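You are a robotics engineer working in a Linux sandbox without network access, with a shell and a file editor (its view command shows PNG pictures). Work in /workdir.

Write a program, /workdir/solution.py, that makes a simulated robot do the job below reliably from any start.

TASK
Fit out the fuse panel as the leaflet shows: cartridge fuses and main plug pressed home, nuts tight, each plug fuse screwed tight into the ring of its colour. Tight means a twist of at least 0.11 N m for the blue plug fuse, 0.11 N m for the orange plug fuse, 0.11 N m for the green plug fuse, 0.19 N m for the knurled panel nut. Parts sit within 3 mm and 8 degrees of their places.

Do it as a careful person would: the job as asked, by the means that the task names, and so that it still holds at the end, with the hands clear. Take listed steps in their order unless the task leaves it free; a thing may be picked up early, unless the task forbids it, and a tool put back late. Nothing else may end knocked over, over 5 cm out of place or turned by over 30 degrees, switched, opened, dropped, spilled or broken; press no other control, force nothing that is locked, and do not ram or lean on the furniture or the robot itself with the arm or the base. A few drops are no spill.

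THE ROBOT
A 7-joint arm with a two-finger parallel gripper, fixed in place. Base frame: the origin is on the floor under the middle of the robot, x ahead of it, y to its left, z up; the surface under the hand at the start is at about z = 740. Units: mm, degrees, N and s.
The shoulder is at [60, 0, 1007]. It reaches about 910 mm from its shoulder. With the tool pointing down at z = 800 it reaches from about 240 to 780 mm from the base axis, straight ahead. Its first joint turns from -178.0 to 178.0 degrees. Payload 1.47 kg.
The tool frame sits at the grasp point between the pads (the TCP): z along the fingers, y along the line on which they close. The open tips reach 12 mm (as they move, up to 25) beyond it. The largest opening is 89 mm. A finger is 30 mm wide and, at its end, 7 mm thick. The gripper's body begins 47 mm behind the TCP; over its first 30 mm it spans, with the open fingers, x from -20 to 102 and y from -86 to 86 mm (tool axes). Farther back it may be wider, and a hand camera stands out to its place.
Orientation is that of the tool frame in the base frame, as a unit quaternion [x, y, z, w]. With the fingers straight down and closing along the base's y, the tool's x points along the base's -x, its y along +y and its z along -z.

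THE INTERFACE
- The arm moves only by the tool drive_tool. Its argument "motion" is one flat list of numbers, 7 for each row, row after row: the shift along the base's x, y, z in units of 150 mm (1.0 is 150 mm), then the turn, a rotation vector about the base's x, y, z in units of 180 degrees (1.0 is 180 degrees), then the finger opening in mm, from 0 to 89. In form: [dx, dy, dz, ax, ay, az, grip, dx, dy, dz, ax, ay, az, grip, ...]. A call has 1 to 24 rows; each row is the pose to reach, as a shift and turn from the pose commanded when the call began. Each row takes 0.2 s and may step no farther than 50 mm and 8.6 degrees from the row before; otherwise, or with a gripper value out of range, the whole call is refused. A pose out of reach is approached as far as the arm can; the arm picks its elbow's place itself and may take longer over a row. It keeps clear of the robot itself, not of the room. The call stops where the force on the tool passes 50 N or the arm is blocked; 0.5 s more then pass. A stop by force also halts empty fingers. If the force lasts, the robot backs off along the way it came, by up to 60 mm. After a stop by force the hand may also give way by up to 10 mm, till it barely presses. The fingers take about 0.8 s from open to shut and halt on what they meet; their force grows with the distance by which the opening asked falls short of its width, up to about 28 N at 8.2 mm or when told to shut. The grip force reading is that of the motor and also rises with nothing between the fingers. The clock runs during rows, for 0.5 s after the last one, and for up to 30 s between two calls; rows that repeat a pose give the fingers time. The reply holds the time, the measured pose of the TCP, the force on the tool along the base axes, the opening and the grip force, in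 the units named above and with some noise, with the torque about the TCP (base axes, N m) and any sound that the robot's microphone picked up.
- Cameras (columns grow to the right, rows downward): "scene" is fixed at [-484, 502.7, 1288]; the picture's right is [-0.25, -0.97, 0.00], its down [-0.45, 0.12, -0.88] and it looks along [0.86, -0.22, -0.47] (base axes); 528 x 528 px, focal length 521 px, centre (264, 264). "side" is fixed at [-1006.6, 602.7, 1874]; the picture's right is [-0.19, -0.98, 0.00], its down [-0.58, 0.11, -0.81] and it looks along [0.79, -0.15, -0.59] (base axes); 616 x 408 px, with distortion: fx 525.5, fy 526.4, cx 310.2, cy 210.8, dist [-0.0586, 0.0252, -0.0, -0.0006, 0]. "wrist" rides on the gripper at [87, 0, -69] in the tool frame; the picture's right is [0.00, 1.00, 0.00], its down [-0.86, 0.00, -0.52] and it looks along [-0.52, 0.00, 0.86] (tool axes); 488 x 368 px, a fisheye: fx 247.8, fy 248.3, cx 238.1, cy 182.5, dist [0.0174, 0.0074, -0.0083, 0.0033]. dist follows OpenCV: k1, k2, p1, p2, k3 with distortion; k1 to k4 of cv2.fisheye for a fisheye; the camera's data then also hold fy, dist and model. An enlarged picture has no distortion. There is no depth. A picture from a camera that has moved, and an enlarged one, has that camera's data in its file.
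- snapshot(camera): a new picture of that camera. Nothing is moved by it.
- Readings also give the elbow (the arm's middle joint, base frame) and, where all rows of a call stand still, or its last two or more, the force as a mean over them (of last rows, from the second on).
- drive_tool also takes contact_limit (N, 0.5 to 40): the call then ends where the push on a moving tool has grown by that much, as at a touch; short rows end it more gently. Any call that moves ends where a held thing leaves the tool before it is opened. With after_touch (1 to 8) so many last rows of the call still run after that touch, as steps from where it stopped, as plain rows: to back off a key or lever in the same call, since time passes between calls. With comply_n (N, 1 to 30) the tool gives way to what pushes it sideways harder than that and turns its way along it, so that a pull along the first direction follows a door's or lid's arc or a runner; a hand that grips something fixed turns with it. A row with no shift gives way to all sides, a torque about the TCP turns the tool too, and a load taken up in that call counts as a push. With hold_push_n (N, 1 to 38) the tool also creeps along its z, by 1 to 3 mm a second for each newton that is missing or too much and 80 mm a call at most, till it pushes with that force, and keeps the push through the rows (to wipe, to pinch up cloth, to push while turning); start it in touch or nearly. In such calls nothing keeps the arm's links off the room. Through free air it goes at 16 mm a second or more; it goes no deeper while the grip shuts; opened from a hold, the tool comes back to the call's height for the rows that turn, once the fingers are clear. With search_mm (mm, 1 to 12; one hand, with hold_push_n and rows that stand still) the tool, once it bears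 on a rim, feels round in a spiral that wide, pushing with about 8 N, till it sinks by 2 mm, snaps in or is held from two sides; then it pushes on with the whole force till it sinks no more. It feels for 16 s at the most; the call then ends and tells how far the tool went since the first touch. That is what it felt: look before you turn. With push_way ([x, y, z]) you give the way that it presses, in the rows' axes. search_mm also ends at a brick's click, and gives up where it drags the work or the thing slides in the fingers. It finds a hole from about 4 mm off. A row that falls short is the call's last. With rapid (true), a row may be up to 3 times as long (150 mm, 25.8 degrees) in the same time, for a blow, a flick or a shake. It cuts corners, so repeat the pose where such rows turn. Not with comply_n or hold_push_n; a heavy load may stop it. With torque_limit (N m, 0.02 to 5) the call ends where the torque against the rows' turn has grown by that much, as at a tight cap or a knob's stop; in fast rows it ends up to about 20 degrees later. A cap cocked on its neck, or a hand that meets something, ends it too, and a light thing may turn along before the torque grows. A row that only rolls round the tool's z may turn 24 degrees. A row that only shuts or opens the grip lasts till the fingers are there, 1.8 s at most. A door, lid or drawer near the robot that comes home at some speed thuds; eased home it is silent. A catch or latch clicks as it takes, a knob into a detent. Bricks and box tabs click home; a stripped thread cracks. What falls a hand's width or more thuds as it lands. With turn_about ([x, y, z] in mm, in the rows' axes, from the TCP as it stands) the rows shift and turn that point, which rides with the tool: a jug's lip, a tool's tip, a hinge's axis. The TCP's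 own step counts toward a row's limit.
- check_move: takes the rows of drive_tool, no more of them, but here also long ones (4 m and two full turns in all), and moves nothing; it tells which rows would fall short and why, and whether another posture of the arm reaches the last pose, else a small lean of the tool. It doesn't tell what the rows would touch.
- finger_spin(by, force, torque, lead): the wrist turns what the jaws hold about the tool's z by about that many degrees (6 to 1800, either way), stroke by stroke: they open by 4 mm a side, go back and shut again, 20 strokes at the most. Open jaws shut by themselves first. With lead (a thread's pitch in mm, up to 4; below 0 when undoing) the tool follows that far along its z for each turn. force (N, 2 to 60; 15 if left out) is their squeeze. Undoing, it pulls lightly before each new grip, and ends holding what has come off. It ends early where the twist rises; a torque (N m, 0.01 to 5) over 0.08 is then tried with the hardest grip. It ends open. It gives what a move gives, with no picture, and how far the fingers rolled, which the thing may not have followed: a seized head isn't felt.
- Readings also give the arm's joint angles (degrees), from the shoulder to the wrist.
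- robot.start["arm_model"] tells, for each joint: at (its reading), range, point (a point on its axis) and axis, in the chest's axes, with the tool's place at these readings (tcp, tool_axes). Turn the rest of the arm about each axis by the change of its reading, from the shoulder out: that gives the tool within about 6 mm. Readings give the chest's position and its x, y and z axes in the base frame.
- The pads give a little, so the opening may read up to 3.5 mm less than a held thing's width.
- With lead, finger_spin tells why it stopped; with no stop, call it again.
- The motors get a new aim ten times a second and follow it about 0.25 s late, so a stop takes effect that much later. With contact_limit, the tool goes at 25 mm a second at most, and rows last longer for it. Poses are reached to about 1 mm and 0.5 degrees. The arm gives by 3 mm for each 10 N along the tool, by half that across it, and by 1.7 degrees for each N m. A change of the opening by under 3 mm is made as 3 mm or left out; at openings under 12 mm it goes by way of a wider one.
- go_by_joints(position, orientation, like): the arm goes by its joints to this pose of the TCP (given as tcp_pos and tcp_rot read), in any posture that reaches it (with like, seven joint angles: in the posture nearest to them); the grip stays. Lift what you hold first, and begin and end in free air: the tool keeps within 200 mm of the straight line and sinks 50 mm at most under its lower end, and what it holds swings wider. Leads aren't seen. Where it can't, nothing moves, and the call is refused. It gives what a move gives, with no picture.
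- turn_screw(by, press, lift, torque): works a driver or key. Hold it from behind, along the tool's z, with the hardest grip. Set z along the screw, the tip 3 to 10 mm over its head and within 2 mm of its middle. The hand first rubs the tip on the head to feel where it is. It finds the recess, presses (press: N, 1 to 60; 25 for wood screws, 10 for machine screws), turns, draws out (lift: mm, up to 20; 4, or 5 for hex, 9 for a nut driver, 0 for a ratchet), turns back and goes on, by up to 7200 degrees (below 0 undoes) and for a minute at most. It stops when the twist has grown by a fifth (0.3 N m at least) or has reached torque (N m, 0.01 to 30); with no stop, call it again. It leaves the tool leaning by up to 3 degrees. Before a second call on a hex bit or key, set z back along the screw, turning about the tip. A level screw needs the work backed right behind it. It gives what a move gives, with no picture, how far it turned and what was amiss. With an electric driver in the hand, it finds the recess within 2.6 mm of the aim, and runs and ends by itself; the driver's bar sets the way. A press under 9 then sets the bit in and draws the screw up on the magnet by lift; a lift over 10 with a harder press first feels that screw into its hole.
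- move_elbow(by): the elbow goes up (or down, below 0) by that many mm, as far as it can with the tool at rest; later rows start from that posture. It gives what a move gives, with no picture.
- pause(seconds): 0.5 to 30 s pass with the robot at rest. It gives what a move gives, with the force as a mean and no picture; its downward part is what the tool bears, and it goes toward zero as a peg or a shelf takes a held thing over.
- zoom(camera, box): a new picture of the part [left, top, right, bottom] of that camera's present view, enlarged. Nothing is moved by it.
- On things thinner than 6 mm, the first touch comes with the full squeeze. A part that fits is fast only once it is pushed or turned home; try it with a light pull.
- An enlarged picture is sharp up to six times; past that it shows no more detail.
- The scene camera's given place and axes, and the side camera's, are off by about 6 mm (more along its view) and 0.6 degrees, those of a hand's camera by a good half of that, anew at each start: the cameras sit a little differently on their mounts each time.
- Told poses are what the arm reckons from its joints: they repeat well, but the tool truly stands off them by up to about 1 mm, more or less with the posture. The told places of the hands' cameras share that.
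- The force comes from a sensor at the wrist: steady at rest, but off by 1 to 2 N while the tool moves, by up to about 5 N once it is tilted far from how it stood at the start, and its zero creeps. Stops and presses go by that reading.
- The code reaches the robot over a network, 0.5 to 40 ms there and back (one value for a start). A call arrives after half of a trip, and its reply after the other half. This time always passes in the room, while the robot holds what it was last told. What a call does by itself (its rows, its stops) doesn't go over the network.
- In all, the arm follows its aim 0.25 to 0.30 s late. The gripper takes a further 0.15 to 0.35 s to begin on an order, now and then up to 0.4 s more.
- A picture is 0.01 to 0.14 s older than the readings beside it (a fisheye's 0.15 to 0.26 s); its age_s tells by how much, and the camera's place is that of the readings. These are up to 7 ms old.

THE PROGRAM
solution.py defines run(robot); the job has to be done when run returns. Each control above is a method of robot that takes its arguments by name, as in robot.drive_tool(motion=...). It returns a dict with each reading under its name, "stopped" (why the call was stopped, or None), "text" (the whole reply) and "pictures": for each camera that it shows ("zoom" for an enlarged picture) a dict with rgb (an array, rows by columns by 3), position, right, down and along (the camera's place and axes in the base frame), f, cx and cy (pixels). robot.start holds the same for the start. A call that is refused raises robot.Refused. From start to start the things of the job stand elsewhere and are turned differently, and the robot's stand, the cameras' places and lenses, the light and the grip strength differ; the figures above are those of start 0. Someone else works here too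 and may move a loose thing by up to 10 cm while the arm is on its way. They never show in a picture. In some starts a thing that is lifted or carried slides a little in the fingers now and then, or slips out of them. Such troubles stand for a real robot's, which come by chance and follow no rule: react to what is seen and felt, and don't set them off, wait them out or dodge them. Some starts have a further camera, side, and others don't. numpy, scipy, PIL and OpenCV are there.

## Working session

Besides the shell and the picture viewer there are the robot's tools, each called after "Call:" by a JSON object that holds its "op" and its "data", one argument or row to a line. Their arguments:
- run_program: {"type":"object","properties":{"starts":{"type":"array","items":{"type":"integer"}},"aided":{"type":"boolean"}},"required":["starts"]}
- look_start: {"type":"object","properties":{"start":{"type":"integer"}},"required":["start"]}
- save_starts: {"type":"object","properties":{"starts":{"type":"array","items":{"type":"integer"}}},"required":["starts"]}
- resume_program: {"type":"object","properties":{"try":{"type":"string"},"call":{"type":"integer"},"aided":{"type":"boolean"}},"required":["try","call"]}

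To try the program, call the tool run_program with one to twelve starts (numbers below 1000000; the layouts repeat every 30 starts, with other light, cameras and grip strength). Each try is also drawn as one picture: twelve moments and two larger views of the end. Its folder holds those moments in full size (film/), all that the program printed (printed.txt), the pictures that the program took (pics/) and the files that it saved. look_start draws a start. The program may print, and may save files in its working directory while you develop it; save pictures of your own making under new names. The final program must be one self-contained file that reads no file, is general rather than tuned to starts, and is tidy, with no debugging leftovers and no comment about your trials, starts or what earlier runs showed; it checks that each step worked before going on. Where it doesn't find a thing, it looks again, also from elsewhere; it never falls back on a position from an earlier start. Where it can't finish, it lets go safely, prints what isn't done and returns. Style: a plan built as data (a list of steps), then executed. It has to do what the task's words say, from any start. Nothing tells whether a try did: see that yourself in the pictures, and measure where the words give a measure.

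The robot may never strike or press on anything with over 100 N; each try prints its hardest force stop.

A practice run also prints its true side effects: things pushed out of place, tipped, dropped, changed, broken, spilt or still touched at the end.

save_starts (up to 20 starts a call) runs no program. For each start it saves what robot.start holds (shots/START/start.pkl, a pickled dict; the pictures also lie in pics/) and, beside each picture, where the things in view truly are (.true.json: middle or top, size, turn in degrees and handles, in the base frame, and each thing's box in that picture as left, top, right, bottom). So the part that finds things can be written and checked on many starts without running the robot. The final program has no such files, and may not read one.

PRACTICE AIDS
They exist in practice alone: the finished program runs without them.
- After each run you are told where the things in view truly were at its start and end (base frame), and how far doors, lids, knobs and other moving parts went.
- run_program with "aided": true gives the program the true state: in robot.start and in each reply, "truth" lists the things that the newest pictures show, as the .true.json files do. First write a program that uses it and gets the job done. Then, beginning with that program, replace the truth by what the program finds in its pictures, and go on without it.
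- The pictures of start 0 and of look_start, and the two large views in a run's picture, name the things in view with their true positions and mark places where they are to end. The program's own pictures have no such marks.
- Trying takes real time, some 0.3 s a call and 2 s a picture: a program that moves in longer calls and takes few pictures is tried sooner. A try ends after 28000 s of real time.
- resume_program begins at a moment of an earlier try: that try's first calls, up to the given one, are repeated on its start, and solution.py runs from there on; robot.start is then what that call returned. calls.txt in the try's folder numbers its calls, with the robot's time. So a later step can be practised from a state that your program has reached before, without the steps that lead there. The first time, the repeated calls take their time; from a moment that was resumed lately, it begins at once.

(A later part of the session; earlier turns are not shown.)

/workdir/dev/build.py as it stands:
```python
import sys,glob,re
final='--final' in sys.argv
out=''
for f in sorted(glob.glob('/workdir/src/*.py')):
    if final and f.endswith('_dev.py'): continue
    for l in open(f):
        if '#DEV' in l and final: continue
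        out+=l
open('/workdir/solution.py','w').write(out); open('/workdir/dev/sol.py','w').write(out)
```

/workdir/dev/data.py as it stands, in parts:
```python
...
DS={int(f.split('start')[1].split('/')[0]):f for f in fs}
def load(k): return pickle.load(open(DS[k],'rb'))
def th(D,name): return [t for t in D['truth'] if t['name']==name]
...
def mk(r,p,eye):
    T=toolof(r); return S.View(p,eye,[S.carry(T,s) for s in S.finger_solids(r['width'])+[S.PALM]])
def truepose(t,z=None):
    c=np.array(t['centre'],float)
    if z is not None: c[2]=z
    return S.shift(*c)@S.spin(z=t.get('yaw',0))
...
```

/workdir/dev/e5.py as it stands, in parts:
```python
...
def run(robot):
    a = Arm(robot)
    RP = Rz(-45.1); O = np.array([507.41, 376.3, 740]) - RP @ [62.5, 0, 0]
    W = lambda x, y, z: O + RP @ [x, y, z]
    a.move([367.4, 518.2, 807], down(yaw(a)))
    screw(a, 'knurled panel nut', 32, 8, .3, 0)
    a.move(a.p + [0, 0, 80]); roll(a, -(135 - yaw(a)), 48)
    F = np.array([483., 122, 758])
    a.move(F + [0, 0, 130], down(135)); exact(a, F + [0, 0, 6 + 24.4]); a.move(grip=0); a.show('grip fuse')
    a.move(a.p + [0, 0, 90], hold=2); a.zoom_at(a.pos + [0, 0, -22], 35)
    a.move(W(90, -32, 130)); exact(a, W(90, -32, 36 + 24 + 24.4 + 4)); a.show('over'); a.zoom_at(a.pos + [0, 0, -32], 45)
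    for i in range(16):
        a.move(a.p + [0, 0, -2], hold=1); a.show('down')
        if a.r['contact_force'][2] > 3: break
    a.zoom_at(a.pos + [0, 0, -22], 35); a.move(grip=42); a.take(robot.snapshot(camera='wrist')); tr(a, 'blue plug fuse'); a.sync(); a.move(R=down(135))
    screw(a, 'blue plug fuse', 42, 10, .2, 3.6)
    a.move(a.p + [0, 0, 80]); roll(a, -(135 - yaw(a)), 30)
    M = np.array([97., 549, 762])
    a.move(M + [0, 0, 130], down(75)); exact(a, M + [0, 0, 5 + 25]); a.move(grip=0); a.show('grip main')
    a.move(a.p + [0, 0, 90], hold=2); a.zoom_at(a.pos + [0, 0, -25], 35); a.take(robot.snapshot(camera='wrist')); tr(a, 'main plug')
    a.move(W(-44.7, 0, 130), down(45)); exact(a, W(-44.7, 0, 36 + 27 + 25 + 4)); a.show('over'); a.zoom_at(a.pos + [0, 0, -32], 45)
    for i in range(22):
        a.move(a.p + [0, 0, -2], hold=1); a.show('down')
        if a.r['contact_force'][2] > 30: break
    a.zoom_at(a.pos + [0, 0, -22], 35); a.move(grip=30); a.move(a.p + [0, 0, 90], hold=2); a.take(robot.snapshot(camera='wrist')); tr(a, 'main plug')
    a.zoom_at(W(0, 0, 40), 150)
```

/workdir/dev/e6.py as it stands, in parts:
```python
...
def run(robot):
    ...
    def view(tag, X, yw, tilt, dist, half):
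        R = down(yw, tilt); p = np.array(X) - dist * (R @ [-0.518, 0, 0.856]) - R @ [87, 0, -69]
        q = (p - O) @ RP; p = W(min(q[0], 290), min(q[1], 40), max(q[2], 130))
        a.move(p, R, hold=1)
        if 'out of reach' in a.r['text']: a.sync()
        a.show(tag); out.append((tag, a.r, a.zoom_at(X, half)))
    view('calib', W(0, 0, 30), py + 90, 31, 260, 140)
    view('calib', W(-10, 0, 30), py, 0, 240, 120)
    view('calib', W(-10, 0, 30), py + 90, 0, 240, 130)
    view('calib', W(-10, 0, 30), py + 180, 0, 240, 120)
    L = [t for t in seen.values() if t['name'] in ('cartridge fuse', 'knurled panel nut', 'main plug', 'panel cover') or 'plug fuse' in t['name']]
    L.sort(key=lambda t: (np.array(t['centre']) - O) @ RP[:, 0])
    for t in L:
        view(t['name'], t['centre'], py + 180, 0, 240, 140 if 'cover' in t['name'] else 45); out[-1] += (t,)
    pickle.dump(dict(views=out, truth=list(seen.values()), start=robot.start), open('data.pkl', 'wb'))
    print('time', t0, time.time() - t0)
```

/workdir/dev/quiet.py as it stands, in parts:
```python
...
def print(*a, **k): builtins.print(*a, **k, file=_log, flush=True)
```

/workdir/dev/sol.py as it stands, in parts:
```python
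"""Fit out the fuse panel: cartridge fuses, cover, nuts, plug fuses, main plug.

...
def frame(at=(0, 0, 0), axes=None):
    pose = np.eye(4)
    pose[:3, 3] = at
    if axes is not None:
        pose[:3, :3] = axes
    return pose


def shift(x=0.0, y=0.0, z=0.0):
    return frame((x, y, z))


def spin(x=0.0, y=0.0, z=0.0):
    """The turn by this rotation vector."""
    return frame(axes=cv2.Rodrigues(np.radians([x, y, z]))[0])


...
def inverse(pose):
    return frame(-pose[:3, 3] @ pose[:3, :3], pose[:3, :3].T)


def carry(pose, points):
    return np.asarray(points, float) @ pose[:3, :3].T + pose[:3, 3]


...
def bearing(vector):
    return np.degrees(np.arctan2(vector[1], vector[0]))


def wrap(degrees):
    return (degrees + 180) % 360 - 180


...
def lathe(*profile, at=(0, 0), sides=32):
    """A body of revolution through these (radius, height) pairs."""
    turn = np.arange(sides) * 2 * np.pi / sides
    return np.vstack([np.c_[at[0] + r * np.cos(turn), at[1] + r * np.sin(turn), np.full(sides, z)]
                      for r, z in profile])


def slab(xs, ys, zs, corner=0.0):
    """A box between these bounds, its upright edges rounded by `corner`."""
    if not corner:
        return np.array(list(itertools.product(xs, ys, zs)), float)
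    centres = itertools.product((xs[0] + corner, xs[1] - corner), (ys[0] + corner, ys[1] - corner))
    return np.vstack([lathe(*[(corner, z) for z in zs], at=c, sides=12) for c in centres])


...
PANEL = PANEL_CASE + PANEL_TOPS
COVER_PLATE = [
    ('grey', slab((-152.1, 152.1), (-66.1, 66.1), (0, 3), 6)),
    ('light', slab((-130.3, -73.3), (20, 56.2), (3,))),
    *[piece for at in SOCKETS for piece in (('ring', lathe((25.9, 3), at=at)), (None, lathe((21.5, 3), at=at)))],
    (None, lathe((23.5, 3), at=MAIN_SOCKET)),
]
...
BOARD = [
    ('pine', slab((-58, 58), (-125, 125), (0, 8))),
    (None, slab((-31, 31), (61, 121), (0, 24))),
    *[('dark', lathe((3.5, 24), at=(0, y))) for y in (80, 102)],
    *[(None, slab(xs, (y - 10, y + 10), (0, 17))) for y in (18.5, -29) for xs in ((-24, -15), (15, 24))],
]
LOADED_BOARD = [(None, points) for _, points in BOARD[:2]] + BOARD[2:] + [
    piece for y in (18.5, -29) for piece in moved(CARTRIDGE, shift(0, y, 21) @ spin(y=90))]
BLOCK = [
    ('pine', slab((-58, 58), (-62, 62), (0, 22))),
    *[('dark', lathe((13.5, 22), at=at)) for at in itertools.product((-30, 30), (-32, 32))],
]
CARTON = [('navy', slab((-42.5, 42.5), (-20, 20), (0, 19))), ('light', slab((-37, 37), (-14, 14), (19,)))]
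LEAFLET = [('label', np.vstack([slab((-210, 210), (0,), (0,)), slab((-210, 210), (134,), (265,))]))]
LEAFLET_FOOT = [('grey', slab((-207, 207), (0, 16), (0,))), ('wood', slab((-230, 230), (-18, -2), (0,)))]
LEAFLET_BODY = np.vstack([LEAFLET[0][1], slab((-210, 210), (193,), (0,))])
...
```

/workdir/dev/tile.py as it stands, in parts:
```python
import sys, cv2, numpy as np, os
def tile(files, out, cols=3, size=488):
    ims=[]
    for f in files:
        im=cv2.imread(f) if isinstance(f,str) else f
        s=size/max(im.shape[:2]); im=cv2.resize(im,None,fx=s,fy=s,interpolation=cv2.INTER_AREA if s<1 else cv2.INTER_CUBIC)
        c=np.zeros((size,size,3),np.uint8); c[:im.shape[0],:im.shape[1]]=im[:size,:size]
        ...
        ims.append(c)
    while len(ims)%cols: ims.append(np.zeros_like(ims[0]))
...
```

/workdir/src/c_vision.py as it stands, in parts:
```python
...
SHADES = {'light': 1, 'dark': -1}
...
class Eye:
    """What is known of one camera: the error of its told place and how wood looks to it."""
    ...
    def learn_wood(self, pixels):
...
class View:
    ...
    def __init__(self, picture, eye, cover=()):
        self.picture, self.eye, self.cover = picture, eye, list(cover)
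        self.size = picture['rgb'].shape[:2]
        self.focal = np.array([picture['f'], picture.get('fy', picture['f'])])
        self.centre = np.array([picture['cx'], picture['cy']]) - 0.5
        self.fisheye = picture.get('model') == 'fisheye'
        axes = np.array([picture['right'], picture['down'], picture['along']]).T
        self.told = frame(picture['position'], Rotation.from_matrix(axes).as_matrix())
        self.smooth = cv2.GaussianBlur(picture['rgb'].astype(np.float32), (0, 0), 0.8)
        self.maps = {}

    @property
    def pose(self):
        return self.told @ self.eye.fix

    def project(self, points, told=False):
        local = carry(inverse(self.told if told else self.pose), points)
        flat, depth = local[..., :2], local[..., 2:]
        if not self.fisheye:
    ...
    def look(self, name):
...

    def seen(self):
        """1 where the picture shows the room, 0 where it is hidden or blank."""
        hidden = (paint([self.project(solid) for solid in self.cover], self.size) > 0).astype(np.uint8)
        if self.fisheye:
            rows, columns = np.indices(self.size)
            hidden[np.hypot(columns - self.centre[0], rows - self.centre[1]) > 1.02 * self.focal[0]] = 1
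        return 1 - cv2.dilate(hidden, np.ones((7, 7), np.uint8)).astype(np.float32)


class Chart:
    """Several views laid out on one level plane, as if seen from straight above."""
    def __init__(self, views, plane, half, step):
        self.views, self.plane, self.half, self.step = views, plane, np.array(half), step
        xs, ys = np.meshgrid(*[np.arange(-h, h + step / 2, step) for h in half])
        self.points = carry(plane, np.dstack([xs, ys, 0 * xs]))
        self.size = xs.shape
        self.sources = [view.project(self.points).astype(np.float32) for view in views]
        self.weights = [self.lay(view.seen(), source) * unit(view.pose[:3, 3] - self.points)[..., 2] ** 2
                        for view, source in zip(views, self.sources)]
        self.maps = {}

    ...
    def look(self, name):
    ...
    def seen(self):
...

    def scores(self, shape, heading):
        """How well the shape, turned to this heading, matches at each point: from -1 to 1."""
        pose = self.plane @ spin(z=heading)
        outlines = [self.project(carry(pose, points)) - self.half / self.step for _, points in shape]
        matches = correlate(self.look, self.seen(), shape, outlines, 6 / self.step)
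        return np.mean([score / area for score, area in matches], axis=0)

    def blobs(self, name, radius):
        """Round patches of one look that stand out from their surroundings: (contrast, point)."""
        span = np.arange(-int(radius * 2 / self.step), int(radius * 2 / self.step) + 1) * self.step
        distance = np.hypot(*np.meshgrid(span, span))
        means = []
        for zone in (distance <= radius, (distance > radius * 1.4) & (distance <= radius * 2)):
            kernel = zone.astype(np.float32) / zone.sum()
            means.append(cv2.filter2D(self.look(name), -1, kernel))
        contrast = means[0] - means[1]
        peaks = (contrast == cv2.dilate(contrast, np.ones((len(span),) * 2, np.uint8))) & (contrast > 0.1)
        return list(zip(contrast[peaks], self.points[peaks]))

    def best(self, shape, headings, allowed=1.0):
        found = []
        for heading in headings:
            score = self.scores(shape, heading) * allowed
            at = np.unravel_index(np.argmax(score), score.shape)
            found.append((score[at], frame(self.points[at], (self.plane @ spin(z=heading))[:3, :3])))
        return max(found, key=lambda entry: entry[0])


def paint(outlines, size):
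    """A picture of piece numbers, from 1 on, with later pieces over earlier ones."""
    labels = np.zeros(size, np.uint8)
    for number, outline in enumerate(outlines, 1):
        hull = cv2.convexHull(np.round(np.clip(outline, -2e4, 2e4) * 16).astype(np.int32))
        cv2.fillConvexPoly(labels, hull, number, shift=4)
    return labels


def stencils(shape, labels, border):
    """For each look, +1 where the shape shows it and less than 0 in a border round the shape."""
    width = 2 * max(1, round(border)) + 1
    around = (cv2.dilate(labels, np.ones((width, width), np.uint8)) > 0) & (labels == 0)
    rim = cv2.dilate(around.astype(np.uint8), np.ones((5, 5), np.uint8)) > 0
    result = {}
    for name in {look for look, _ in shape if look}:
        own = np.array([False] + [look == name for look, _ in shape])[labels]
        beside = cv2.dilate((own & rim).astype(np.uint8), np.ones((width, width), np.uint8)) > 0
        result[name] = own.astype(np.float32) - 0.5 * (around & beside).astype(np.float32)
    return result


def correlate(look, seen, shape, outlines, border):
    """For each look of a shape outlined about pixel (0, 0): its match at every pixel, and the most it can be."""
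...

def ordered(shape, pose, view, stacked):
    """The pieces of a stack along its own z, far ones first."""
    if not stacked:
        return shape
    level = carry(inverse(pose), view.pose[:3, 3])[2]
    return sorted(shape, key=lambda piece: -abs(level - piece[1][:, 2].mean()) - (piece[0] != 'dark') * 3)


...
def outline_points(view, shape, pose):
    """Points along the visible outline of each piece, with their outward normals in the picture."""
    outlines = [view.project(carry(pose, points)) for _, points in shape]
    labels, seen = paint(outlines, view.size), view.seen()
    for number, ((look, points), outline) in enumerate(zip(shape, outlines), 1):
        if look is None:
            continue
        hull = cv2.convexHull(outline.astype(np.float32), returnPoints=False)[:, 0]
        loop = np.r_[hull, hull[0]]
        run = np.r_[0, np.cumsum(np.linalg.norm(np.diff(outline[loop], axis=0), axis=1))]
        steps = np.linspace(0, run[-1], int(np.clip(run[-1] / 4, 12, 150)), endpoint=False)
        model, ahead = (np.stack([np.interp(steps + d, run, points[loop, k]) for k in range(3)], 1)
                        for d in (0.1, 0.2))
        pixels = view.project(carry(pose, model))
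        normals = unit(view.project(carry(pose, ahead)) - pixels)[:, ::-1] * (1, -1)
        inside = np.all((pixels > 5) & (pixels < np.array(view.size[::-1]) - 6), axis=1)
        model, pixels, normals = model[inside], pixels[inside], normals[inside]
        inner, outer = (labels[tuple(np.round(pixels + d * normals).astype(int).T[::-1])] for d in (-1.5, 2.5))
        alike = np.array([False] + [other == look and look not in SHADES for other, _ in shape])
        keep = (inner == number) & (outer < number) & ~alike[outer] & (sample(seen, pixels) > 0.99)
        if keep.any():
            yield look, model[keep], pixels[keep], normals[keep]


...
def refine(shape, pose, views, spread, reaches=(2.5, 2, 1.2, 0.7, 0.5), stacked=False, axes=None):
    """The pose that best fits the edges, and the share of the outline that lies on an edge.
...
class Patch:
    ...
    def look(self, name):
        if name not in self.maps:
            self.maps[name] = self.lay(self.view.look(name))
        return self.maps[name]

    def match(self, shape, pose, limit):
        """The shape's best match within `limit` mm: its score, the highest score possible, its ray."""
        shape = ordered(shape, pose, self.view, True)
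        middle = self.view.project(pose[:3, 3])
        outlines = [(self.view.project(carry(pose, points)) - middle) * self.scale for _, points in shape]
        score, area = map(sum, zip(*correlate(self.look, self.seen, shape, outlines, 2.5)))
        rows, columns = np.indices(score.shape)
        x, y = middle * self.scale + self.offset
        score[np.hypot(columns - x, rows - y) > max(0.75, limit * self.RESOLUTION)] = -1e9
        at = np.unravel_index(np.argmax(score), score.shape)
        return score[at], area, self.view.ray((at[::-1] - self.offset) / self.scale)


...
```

```bash
cd /workdir; grep -h -E "^roll|^\{" runs/010_start*/log.txt | cut -c1-150 | grep -v "roll -180" | head -12; python3 - <<'E'
s=open('src/c_vision.py').read()
a=s.index("    def scores(self, shape, heading):"); b=s.index("    def blobs(")
s=s[:a]+'''    def mean(self, name, zone):
        """The mean of a look over the seen part of a zone, with the zone's middle at each point."""
        total, area = (cv2.filter2D(image, -1, zone.astype(np.float32), borderType=cv2.BORDER_CONSTANT)
                       for image in (self.look(name) * self.seen, self.seen))
        return total / np.maximum(area, 0.7 * zone.sum())

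    def scores(self, shape, heading):
        """From 0 to 1 at each point: how well each of the shape's looks stands out where it should."""
        outlines = [carry(spin(z=heading), points)[:, :2] / self.step for _, points in shape]
        reach = int(np.abs(np.vstack(outlines)).max() + 2)
        labels = paint([outline + reach for outline in outlines], (2 * reach + 1,) * 2)
        contrasts = []
        for name in {look for look, _ in shape if look}:
            own = pieces_of(shape, name)[labels]
            contrasts.append(self.mean(name, own) - self.mean(name, (labels > 0) & ~own))
        return np.exp(np.mean(np.log(np.clip(contrasts, 0.02, 1)), axis=0))

'''+s[b:]
a=s.index("    def blobs("); b=s.index("def paint(")
s=s[:a]+'''    def blobs(self, name, radius):
        """Round patches of one look that stand out from their surroundings: (contrast, point)."""
        span = np.arange(-int(radius * 2.2 / self.step), int(radius * 2.2 / self.step) + 1) * self.step
        distance = np.hypot(*np.meshgrid(span, span)) / radius
        contrast = self.mean(name, distance <= 1) - self.mean(name, (distance > 1.6) & (distance <= 2.2))
        peaks = (contrast == cv2.dilate(contrast, (distance <= 2.2).astype(np.uint8))) & (contrast > 0.1)
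        return list(zip(contrast[peaks], self.points[peaks]))


def best_match(charts, shape, headings):
    """The best score of a shape in charts of one plane, and its pose there."""
    found = []
    for heading in headings:
        score = np.mean([chart.scores(shape, heading) for chart in charts], axis=0)
        at = np.unravel_index(np.argmax(score), score.shape)
        found.append((score[at], frame(charts[0].points[at], charts[0].plane[:3, :3]) @ spin(z=heading)))
    return max(found, key=lambda entry: entry[0])


def pieces_of(shape, name):
    return np.array([False] + [look == name for look, _ in shape])


'''+s[b:]
s=s.replace('''        self.maps = {}

    @staticmethod
    def lay(image, source):
        return cv2.remap(image, source, None, cv2.INTER_LINEAR)

    def project(self, points):
        return (carry(inverse(self.plane), points)[..., :2] + self.half) / self.step
''','''        self.seen, self.maps = (sum(self.weights) > 0.02).astype(np.float32), {}

    @staticmethod
    def lay(image, source):
        return cv2.remap(image, source, None, cv2.INTER_LINEAR)
''')
s=s.replace('''    def seen(self):
        return (sum(self.weights) > 0.02).astype(np.float32)

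''','')
s=s.replace("self.views, self.plane, self.half, self.step = views, plane, np.array(half), step","self.views, self.plane, self.step = views, plane, step").replace("        self.size = xs.shape\n","")
a=s.index("def stencils("); b=s.index("def ordered(")
s=s[:a]+'''def stencils(shape, labels, border):
    """For each look, +1 where the shape shows it and less than 0 in a border round the shape."""
    square = np.ones((2 * border + 1,) * 2, np.uint8)
    around = (cv2.dilate(labels, square) > 0) & (labels == 0)
    rim = cv2.dilate(around.astype(np.uint8), np.ones((5, 5), np.uint8)) > 0
    for name in {look for look, _ in shape if look}:
        own = pieces_of(shape, name)[labels]
        beside = cv2.dilate((own & rim).astype(np.uint8), square) > 0
        yield name, own.astype(np.float32) - 0.5 * (around & beside).astype(np.float32)


'''+s[b:]
s=s.replace('''        score, area = map(sum, zip(*correlate(self.look, self.seen, shape, outlines, 2.5)))
''','''        reach = int(np.abs(np.vstack(outlines)).max() + 4)
        labels = paint([outline + reach for outline in outlines], (2 * reach + 1,) * 2)
        score = area = 0
        for name, stencil in stencils(shape, labels, 2):
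            score = score + cv2.filter2D(self.look(name), -1, stencil, borderType=cv2.BORDER_CONSTANT)
            area = area + cv2.filter2D(self.seen, -1, np.abs(stencil), borderType=cv2.BORDER_CONSTANT)
''').replace("        return score[at], area, self.view.ray","        return score[at], area[at], self.view.ray")
s=s.replace("            self.maps[name] = self.lay(self.view.look(name))\n        return self.maps[name]\n\n    def match","            self.maps[name] = (2 * self.lay(self.view.look(name)) - 1) * self.seen\n        return self.maps[name]\n\n    def match")
s=s.replace("alike = np.array([False] + [other == look and look not in SHADES for other, _ in shape])","alike = pieces_of(shape, look) & (look not in SHADES)")
open('src/c_vision.py','w').write(s)
E
python3 dev/build.py; cd dev; cat > k8.py <<'E'
from data import *
from sol import *
cal=pickle.load(open('cal.pkl','rb'))
def on(shape,m,look='wood'):
    p=np.vstack([q for _,q in shape]); lo,hi=p.min(0),p.max(0)
    return [(look,slab((lo[0]-m,hi[0]+m),(lo[1]-m,hi[1]+m),(0,)))]+shape
def err(P,t,off=(0,0,0)):
    T=truepose(t,740); d=inverse(T)@P; return '(%.0f %.0f %.0f)'%(d[0,3]-off[0],d[1,3]-off[1],wrap(2*bearing(d[:3,0]))/2)
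BD=[(None,slab((-75,75),(-142,142),(0,))),('pine',BOARD[0][1])]+[('dark',lathe((4,24),at=(0,y))) for y in (80,102)]
for k in DS:
    D=load(k); eye=Eye(D['views'][0][2]); eye.learn_wood(np.vstack([v[2]['rgb'].reshape(-1,3) for v in D['views'][:3]])); eye.fix,P=cal[k]; t0=time.time()
    V=[mk(v[1],v[2],eye) for v in D['views'] if v[0]=='survey']; s=f'{k} '
    sc,L=best_match([Chart(V,P@shift(0,140),(480,130),3)],LEAFLET_FOOT,np.arange(-24,25,1.5)); t=th(D,'fuse panel leaflet')[0]
    s+='leaf %.2f %s'%(sc,err(L,t,(0,-96.5))); L,f=refine(LEAFLET,L,V,(10,10,.01,.01,.01,2),(12,8,4,2)); s+='%.2f %s '%(f,err(L,t,(0,-96.5)))
    for nm,sh,z,hs in(('fuse parts board',[(None,slab((-50,50),(-70,60),(0,)))]+LOADED_BOARD[-6:],21,range(-30,31,4)),('drilled fuse block',on(BLOCK,15,None),22,range(-45,46,5)),('projector bulb carton',on(CARTON,15),19,range(-90,90,10)),('panel cover',on(COVER_PLATE,18),3,range(0,360,5)),('fuse panel',on(PANEL,18),30,range(0,360,5))):
        sc,B=best_match([Chart(V,P@shift(-60,-60,z),(480,240),3)],sh,hs); B=B@shift(z=-z); tt=th(D,nm)
        s+=' %s %.2f %s'%(nm.split()[-1],sc,err(B,tt[0]) if tt else '')
        if 'board' in nm: B,f=refine(BOARD,B,V,(4,4,.01,.01,.01,5),(12,8,5,3,2)); s+='%.2f %s'%(f,err(B,tt[0]) if tt else '')
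    print(s,'%.1fs'%(time.time()-t0))
E
python3 k8.py
```

```text
roll 180 24 0 {} took 2.0999999999999943 [28.6, 12.0, 22.6, 106.0, -4.9, 62.7, 98.1] None
roll 180 24 0 {'torque_limit': 0.12} took 2.200000000000003 [28.2, 12.0, 23.1, 106.0, -5.1, 62.7, 98.2] None
roll 180 12 0 {'torque_limit': 0.12} took 3.5 [28.2, 12.3, 23.2, 105.6, -5.2, 63.1, 98.4] None
roll 180 8.5 0 {'torque_limit': 0.12} took 4.900000000000006 [28.0, 12.4, 23.5, 105.5, -5.6, 63.3, 98.5] None
roll 180 8.5 0 {} took 5.0 [27.8, 12.2, 23.6, 105.8, -5.3, 62.9, 98.4] None
roll 180 24 2 {'rapid': True} took 2.200000000000003 [28.0, 12.2, 23.3, 106.2, -5.4, 62.5, 98.5] None
roll 180 24 2 {'rapid': True, 'torque_limit': 0.12} took 2.1999999999999886 [28.3, 12.3, 23.0, 106.3, -5.2, 62.2, 98.2] None
roll 180 18 1.8 {'torque_limit': 0.12} took 2.5 [28.7, 12.4, 22.6, 106.4, -5.4, 62.0, 98.6] None
roll 180 18 1.8 {} took 2.5999999999999943 [28.8, 12.5, 22.4, 106.7, -5.2, 61.7, 98.1] None
0 leaf 0.76 (-3 2 1)0.42 (2 1 0)  board 0.53 (2 1 2)0.84 (-1 0 0) block 0.61 (-1 -1 -0) carton 0.48 (2 -1 -4) cover 0.50 (-1 -2 1) panel 0.45 (0 -0 -0) 11.1s
1 leaf 0.90 (1 3 0)0.81 (-1 0 -0)  board 0.54 (0 0 1)0.85 (-2 0 -0) block 0.63 (-2 -0 -0) carton 0.52 (-1 -0 -4) cover 0.54 (-2 -1 2) panel 0.46 (-1 0 -0) 11.3s
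2 leaf 0.94 (3 -0 -0)0.66 (1 -1 0)  board 0.50 (-1 0 2)0.85 (-2 -0 0) block 0.56 (-2 -1 -0) carton 0.49 (1 -1 -4) cover 0.48 (0 1 -2) panel 0.46 (-2 -0 -0) 11.7s
4 leaf 0.86 (-4 2 1)0.49 (-1 1 -0)  board 0.53 (2 1 -2)0.79 (-0 0 -0) block 0.56 (-0 0 0) carton 0.45 (2 1 -4) cover 0.47 (1 1 0) panel 0.46 (-0 -0 0) 11.6s
6 leaf 0.88 (-3 2 0)0.78 (-1 1 0)  board 0.49 (-0 2 2)0.85 (-1 -1 0) block 0.61 (-3 1 0) carton 0.48 (1 -0 -4) cover 0.59 (-1 -2 1) panel 0.49 (-2 -0 0) 11.1s
7 leaf 0.91 (8 2 0)0.49 (2 1 0)  board 0.51 (1 3 2)0.69 (-2 1 -0) block 0.57 (-0 1 0) carton 0.49 (-0 3 -4) cover 0.43 (0 -2 2) panel 0.43 (0 0 0) 11.1s
8 leaf 0.94 (-2 1 0)0.59 (1 1 0)  board 0.54 (2 0 -5)0.83 (-1 -1 -0) block 0.61 (-1 -0 0) carton 0.44 (1 -2 -4) cover 0.54 (-3 -2 2) panel 0.47 (-2 -0 0) 11.6s
9 leaf 0.78 (-4 3 1)0.46 (2 2 0)  board 0.54 (0 0 2)0.86 (-2 0 -0) block 0.62 (-1 0 0) carton 0.48 (-1 -1 -4) cover 0.53 (1 1 -1) panel 0.45 (0 0 0) 11.4s
10 leaf 0.93 (-7 3 -1)0.64 (1 2 -0)  board 0.53 (2 1 2)0.84 (-0 1 -0) block 0.57 (-1 0 -0) carton 0.49 (2 0 -4) cover 0.54 (1 -0 -0) panel 0.47 (1 1 -0) 11.4s
11 leaf 0.87 (-0 6 -1)0.54 (1 4 -0)  board 0.55 (0 2 2)0.91 (-3 1 -0) block 0.45 (-1 1 -1) carton 0.50 (-1 1 -4) cover 0.52 (0 4 -2) panel 0.46 (-1 1 -0) 11.3s
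12 leaf 0.81 (-2 2 -1)0.67 (-1 1 -1)  board 0.50 (1 3 -1)0.79 (-1 1 0) block 0.60 (-1 0 -0) carton 0.46 (2 -1 -4) cover 0.57 (0 1 -0) panel 0.47 (0 0 -0) 11.4s
13 leaf 0.94 (7 1 -0)0.69 (1 1 0)  board 0.49 (1 -1 1)0.83 (-1 -0 -0) block 0.60 (-1 -1 -0) carton 0.46 (2 -1 -4) cover 0.51 (1 1 1) panel 0.44 (0 -1 -0) 11.8s
14 leaf 0.83 (0 2 1)0.64 (0 1 0)  board 0.48 (-0 -0 2)0.87 (-1 -0 -0) block 0.61 (-1 -0 0) carton 0.45 (1 -1 -4) cover 0.53 (-1 -0 1) panel 0.47 (0 -0 0) 12.1s
15 leaf 0.73 (-4 3 1)0.84 (2 1 0)  board 0.55 (3 -1 0)0.75 (1 -1 0) block 0.60 (-0 -1 0) carton 0.52 (2 -2 -4) cover 0.51 (-0 0 -2) panel 0.43 (0 0 0) 12.7s
16 leaf 0.84 (-5 2 -1)0.43 (-3 1 -1)  board 0.52 (3 2 1)0.84 (-1 -0 0) block 0.62 (-1 -0 0) carton 0.52 (2 -1 -4) cover 0.53 (-1 -0 -2) panel 0.44 (-0 -0 0) 12.4s
17 leaf 0.91 (5 1 0)0.69 (-0 1 1)  board 0.51 (0 -1 2)0.87 (-0 -1 0) block 0.61 (-2 0 0) carton 0.44 (1 -2 -4) cover 0.59 (-0 -1 0) panel 0.46 (-1 -0 0) 12.5s
```

```bash
cd /workdir/dev; cat > k9.py <<'E'
from data import *
from sol import *
cal=pickle.load(open('cal.pkl','rb')); ims=[]
SP={'blue plug fuse':('blue',16,30),'orange plug fuse':('orange',16,30),'green plug fuse':('green',16,30),'knurled panel nut':('steel',11,18),'main plug':('red',12,35),'cartridge fuse':('red',9,22)}
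for k in DS:
    D=load(k); eye=Eye(D['views'][0][2]); eye.learn_wood(np.vstack([v[2]['rgb'].reshape(-1,3) for v in D['views'][:3]])); eye.fix,P=cal[k]; t0=time.time()
    V=[mk(v[1],v[2],eye) for v in D['views'] if v[0]=='survey']; s=f'{k} '
    L=truepose(th(D,'fuse panel leaflet')[0],740)@shift(0,-96.5); 
    for v in V: v.cover.append(carry(L,LEAFLET_BODY))
    for nm,(look,r,z) in SP.items():
        C=Chart(V,P@shift(-50,-30,z),(460,250),2.5); B=sorted(C.blobs(look,r),key=lambda b:-b[0]); tt=[np.array(t['centre'][:2]) for t in th(D,nm)]
        s+='\n   '+nm[:5]+' '; n=0
        for c,p in B:
            q=carry(inverse(P),p)
            if abs(q[0])<150 and abs(q[1])<64: continue
            d=min([np.linalg.norm(p[:2]-t) for t in tt]); n+=1
            if d<20: s+='[%.2f e%.0f] '%(c,d)
            elif n<=4: s+='%.2f(%.0f,%.0f) '%(c,q[0],q[1])
    print(s.replace('\n   ',' | '))
E
python3 k9.py
```

```text
0  | blue  [0.69 e7] [0.49 e3]  | orang [0.65 e11]  | green 0.73(-490,-133) 0.66(-505,-85) [0.58 e7]  | knurl [0.97 e2] [0.96 e1] 0.77(405,-187) 0.77(185,-275)  | main  [0.68 e1] 0.45(-240,-78) 0.42(-240,-125)  | cartr [0.69 e2] [0.62 e3] 0.59(-358,-160) 
1  | blue  [0.72 e9] [0.60 e6] 0.13(-433,48) 0.12(-2,-122)  | orang [0.59 e8]  | green 0.71(-492,-133) [0.57 e1]  | knurl [0.92 e0] [0.87 e4] 0.77(145,-278) 0.63(325,-275)  | main  [0.83 e2] 0.47(-255,-62) 0.44(-260,-110)  | cartr [0.71 e3] 0.67(-302,98) [0.63 e4] 
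2  | blue  [0.60 e8] [0.49 e5] 0.11(-430,50)  | orang [0.52 e9]  | green 0.71(-493,-133) [0.56 e6]  | knurl [0.95 e1] [0.94 e3] 0.73(170,-270) 0.69(350,-272)  | main  [0.83 e1] 0.44(-250,-55) 0.43(-250,-100)  | cartr [0.67 e1] [0.65 e2] 0.63(-180,152) 0.61(-158,155) 
4  | blue  [0.47 e4] [0.46 e6]  | orang [0.55 e9]  | green 0.69(-490,-127) 0.62(-505,-85) [0.60 e7]  | knurl [0.97 e4] [0.91 e3] 0.84(-112,-272) 0.72(282,-273)  | main  [0.82 e0] 0.47(-242,-72) 0.44(-240,-120)  | cartr 0.78(-330,90) [0.70 e1] [0.62 e1] 
6  | blue  [0.62 e7] [0.56 e4] 0.13(-47,-200) 0.13(-430,48)  | orang [0.54 e9]  | green 0.65(-490,-130) 0.58(-490,-87) [0.58 e2]  | knurl [0.89 e1] 0.88(165,-273) 0.79(230,-248) [0.79 e3]  | main  0.43(-250,-53) 0.42(-250,-100) 0.24(-232,110) 0.11(-175,122)  | cartr [0.66 e3] [0.65 e1] 0.35(-233,115) 0.12(-193,125) 
7  | blue  [0.49 e4] [0.49 e5]  | orang [0.45 e5]  | green 0.70(-490,-130) 0.67(-505,-85) [0.66 e8]  | knurl 0.84(237,-235) [0.77 e0] 0.77(360,-190) [0.74 e3]  | main  [0.79 e6] 0.40(-250,-100) 0.40(-252,-52)  | cartr [0.72 e3] 0.71(-217,-215) [0.69 e3] 0.65(-245,-245) 
8  | blue  [0.65 e7] [0.51 e2] 0.10(12,-120)  | orang [0.58 e7]  | green [0.77 e9] 0.68(-490,-133) 0.64(-492,-90)  | knurl [0.91 e2] 0.87(355,-198) [0.84 e4] 0.78(407,-223)  | main  [0.64 e17] 0.51(-282,-42) 0.48(-278,-88)  | cartr 0.85(-297,-243) [0.70 e2] [0.69 e3] 
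9  | blue  [0.57 e5] [0.55 e4] 0.11(-432,50)  | orang [0.53 e6]  | green [0.81 e8] 0.69(-492,-130) 0.67(-492,-90)  | knurl [0.95 e4] [0.90 e1] 0.73(362,-195) 0.72(405,-163)  | main  0.45(-252,-100) 0.44(-252,-55) [0.17 e14]  | cartr [0.71 e3] [0.68 e3] 0.29(-370,68) 0.18(-350,82) 
10  | blue  [0.57 e4] [0.54 e4]  | orang [0.69 e11]  | green 0.77(-497,-133) 0.68(-505,-88) [0.61 e5]  | knurl [0.92 e2] [0.88 e1] 0.80(115,-275) 0.74(283,-273)  | main  [0.82 e1] 0.46(-252,-55) 0.45(-252,-100)  | cartr [0.69 e3] [0.62 e0] 0.60(-298,138) 
11  | blue  [0.58 e4] [0.56 e2] 0.14(-433,50) 0.11(-5,-108)  | orang [0.65 e11]  | green 0.73(-495,-132) 0.72(-498,-88) [0.65 e5]  | knurl [0.93 e2] [0.89 e1] 0.75(147,-273) 0.73(90,-272)  | main  [0.77 e4] 0.48(-252,-55) 0.46(-253,-103)  | cartr [0.70 e3] 0.63(-215,98) [0.62 e3] 0.62(-200,82) 
12  | blue  [0.73 e5] [0.58 e5] 0.13(-433,47) 0.11(15,-120)  | orang [0.53 e8]  | green 0.67(-490,-132) 0.55(-505,-85) [0.54 e3]  | knurl [0.99 e3] 0.89(165,-272) [0.83 e1] 0.82(300,-270)  | main  [0.77 e2] 0.43(-270,-133) 0.42(-278,-88)  | cartr 0.72(-315,72) [0.67 e3] [0.63 e2] 
13  | blue  [0.56 e5] [0.51 e6] 0.13(-430,50)  | orang [0.54 e9]  | green 0.66(-488,-130) [0.54 e1]  | knurl [1.00 e4] [0.99 e5] 0.73(185,-270) 0.70(362,-273)  | main  [0.76 e4] 0.43(-237,-32) 0.42(-240,-80)  | cartr 0.79(-355,-43) [0.68 e1] [0.66 e0] 
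14  | blue  [0.54 e4] [0.48 e6] 0.13(-430,48) 0.11(25,-122)  | orang [0.74 e11]  | green 0.69(-490,-132) 0.63(-493,-90) [0.58 e5] 0.10(15,-215)  | knurl 0.83(92,-272) [0.80 e2] [0.78 e1] 0.75(192,-272)  | main  [0.83 e2] 0.44(-250,-55) 0.43(-250,-100)  | cartr 0.65(-222,-215) [0.64 e3] [0.62 e3] 0.26(-258,-245) 
15  | blue  [0.74 e5] [0.56 e4] 0.12(-430,50)  | orang [0.55 e6]  | green 0.69(-490,-85) 0.69(-490,-132) [0.58 e0]  | knurl [0.97 e4] [0.86 e2] 0.77(160,-275) 0.72(115,-272)  | main  [0.83 e2] 0.47(-255,-132) 0.45(-258,-85)  | cartr [0.70 e1] [0.66 e2] 0.61(-298,-227) 
16  | blue  [0.59 e4] [0.56 e3] 0.14(-423,50)  | orang [0.47 e7]  | green 0.68(-490,-132) [0.59 e5]  | knurl [0.98 e4] [0.90 e1] 0.76(178,-272) 0.73(350,-272)  | main  [0.75 e1] 0.45(-240,-82) 0.44(-240,-128)  | cartr 0.78(-355,-47) [0.72 e2] [0.67 e1] 
17  | blue  [0.70 e7] [0.54 e6] 0.13(-427,52) 0.10(40,-98)  | orang [0.68 e9]  | green 0.66(-490,-130) 0.61(-490,-87) [0.61 e8]  | knurl [0.97 e2] [0.96 e3] 0.77(407,-215) 0.77(400,-270)  | main  [0.73 e10] 0.46(-250,-55) 0.45(-250,-100)  | cartr [0.69 e1] 0.68(-215,-247) [0.66 e2] 0.62(-182,-217) 
```

```bash
cd /workdir; python3 - <<'E'
s=open('src/c_vision.py').read()
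a=s.index("    def blobs("); b=s.index("def best_match(")
s=s[:a]+'''    def blobs(self, marks):
        """Where round patches, each of a look and radius, stand out on all sides: (contrast, point)."""
        contrasts = []
        for name, radius in marks:
            outer = int((1.4 * radius + 10) / self.step)
            xs, ys = np.meshgrid(*[np.arange(-outer, outer + 1) * self.step] * 2)
            distance = np.hypot(xs, ys)
            ring = (distance > 1.4 * radius + 2) & (distance <= outer * self.step)
            around = np.max([self.mean(name, ring & (side >= 0)) for side in (xs, -xs, ys, -ys)], axis=0)
            contrasts.append(self.mean(name, distance <= radius) - around)
        contrast = np.exp(np.mean(np.log(np.clip(contrasts, 0.005, 1)), axis=0))
        peaks = (contrast == cv2.dilate(contrast, np.ones((int(44 / self.step),) * 2, np.uint8))) & (contrast > 0.07)
        return list(zip(contrast[peaks], self.points[peaks]))


'''+s[b:]
open('src/c_vision.py','w').write(s)
E
python3 dev/build.py; cd dev; sed -i "s/^SP=.*/SP={'blue plug fuse':([('blue',16)],30),'orange plug fuse':([('orange',16)],30),'green plug fuse':([('green',16)],30),'knurled panel nut':([('steel',11)],15),'main plug':([('red',19),('black',22)],25),'cartridge fuse':([('red',10),('brass',24)],21)}/; s/(look,r,z)/(marks,z)/; s/C.blobs(look,r)/C.blobs(marks)/" k9.py; python3 k9.py
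```

```text
0  | blue  [0.69 e7] [0.49 e3] 0.08(-433,42) 0.08(22,-122)  | orang [0.65 e9]  | green [0.57 e4] 0.46(-505,-88) 0.43(-490,-130)  | knurl [0.88 e4] [0.87 e2] 0.66(408,-182) 0.64(115,-275)  | main  [0.32 e2]  | cartr [0.26 e2] [0.24 e1] 
1  | blue  [0.71 e6] [0.60 e3] 0.12(-432,40) 0.10(-2,-125)  | orang [0.52 e6]  | green [0.57 e1] 0.40(-490,-133) 0.33(-495,-100) 0.08(0,-215)  | knurl [0.90 e2] [0.88 e3] 0.64(405,-158) 0.63(340,-275)  | main  [0.33 e4]  | cartr [0.26 e1] [0.25 e1] 
2  | blue  [0.58 e8] [0.49 e5] 0.10(-430,50)  | orang [0.44 e12]  | green [0.55 e6] 0.42(-490,-132) 0.34(-493,-95)  | knurl [0.96 e2] [0.91 e3] 0.62(405,-135) 0.62(405,-175)  | main  [0.29 e3]  | cartr [0.25 e1] [0.23 e1] 
4  | blue  [0.47 e5] [0.46 e6]  | orang [0.48 e6]  | green [0.59 e5] 0.37(-490,-132) 0.31(-505,-85)  | knurl [0.99 e2] [0.90 e3] 0.83(-112,-275) 0.64(408,-175)  | main  [0.33 e2]  | cartr [0.26 e2] [0.25 e1] 
6  | blue  [0.62 e5] [0.56 e4] 0.11(-432,48) 0.10(-45,-200)  | orang [0.50 e12]  | green [0.57 e2] 0.31(-488,-130) 0.22(-490,-92)  | knurl [0.88 e1] [0.82 e2] 0.79(230,-250) 0.78(165,-273)  | main  [0.16 e13]  | cartr [0.24 e1] [0.23 e1] 
7  | blue  [0.49 e4] [0.49 e5] 0.07(-425,55)  | orang [0.42 e2]  | green [0.66 e8] 0.45(-505,-90) 0.40(-487,-130)  | knurl 0.82(238,-237) [0.78 e0] [0.75 e3] 0.65(408,-220)  | main  [0.28 e5]  | cartr [0.26 e2] [0.26 e2] 
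8  | blue  [0.65 e5] [0.51 e2] 0.09(12,-122) 0.09(-432,42)  | orang [0.52 e5]  | green [0.72 e7] 0.33(-487,-133) 0.30(-490,-93) 0.08(15,-210)  | knurl [0.95 e2] 0.84(357,-200) [0.81 e4] 0.68(347,-277)  | main  [0.19 e6]  | cartr [0.26 e2] [0.26 e1] 
9  | blue  [0.57 e5] [0.55 e4] 0.09(-432,48) 0.09(-10,-112)  | orang [0.45 e2]  | green [0.78 e7] 0.35(-490,-130) 0.34(-490,-90) 0.09(-12,-202)  | knurl [0.99 e1] [0.86 e1] 0.75(407,-160) 0.74(368,-195)  | main  [0.13 e14]  | cartr [0.28 e1] [0.27 e2] 
10  | blue  [0.56 e4] [0.54 e4] 0.07(-7,-125) 0.07(-440,40)  | orang [0.64 e11]  | green [0.58 e5] 0.50(-498,-128) 0.43(-505,-88) 0.07(-10,-218)  | knurl [0.91 e1] [0.86 e1] 0.79(115,-278) 0.77(285,-275)  | main  [0.24 e4]  | cartr [0.26 e0] [0.26 e2] 
11  | blue  [0.58 e4] [0.56 e2] 0.11(-433,50) 0.10(-7,-108)  | orang [0.65 e11]  | green [0.62 e5] 0.42(-493,-128) 0.40(-498,-90) 0.08(-10,-198)  | knurl [0.95 e3] [0.84 e4] 0.62(405,-158) 0.62(148,-275)  | main  [0.34 e1]  | cartr [0.26 e2] [0.25 e1] 
12  | blue  [0.72 e5] [0.57 e5] 0.11(-433,40) 0.09(15,-123)  | orang [0.50 e4]  | green [0.53 e3] 0.32(-488,-130) 0.30(-508,-82) 0.09(13,-210)  | knurl [0.94 e3] 0.85(165,-275) 0.81(300,-273) [0.80 e1]  | main  [0.32 e2]  | cartr [0.24 e2] [0.23 e1] 
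13  | blue  [0.56 e3] [0.50 e6] 0.11(-427,50) 0.08(38,-110)  | orang [0.50 e6]  | green [0.53 e1] 0.33(-488,-130) 0.22(-490,-92)  | knurl [1.00 e1] [0.99 e3] 0.66(408,-173) 0.65(408,-105)  | main  [0.39 e4]  | cartr [0.24 e1] [0.22 e0] 
14  | blue  [0.54 e4] [0.48 e4] 0.11(-430,48) 0.10(25,-125)  | orang [0.74 e11]  | green [0.58 e5] 0.37(-490,-130) 0.33(-490,-92) 0.10(15,-215)  | knurl 0.83(95,-275) [0.79 e2] [0.77 e2] 0.67(235,-240)  | main  [0.31 e2]  | cartr [0.24 e1] [0.23 e1] 
15  | blue  [0.74 e5] [0.56 e4] 0.10(-432,48) 0.08(5,-115)  | orang [0.50 e3]  | green [0.58 e3] 0.36(-487,-132) 0.36(-490,-90) 0.09(0,-202)  | knurl [0.98 e2] [0.81 e2] 0.68(407,-205) 0.66(407,-125)  | main  [0.32 e4]  | cartr [0.27 e2] [0.26 e2] 
16  | blue  [0.58 e4] [0.56 e3] 0.12(-425,50) 0.07(20,-115)  | orang [0.42 e4]  | green [0.59 e2] 0.34(-488,-132) 0.27(-493,-98) 0.08(20,-205)  | knurl [0.91 e4] [0.82 e3] 0.66(408,-178) 0.66(408,-225)  | main  [0.35 e3]  | cartr [0.25 e1] [0.25 e1] 
17  | blue  [0.68 e7] [0.54 e6] 0.11(-427,50) 0.07(43,-100)  | orang [0.66 e7]  | green [0.59 e6] 0.31(-487,-130) 0.25(-490,-92) 0.09(28,-192)  | knurl [0.98 e2] [0.94 e1] 0.71(395,-272) 0.69(407,-208)  | main  [0.29 e2]  | cartr [0.25 e1] [0.24 e2] 
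```

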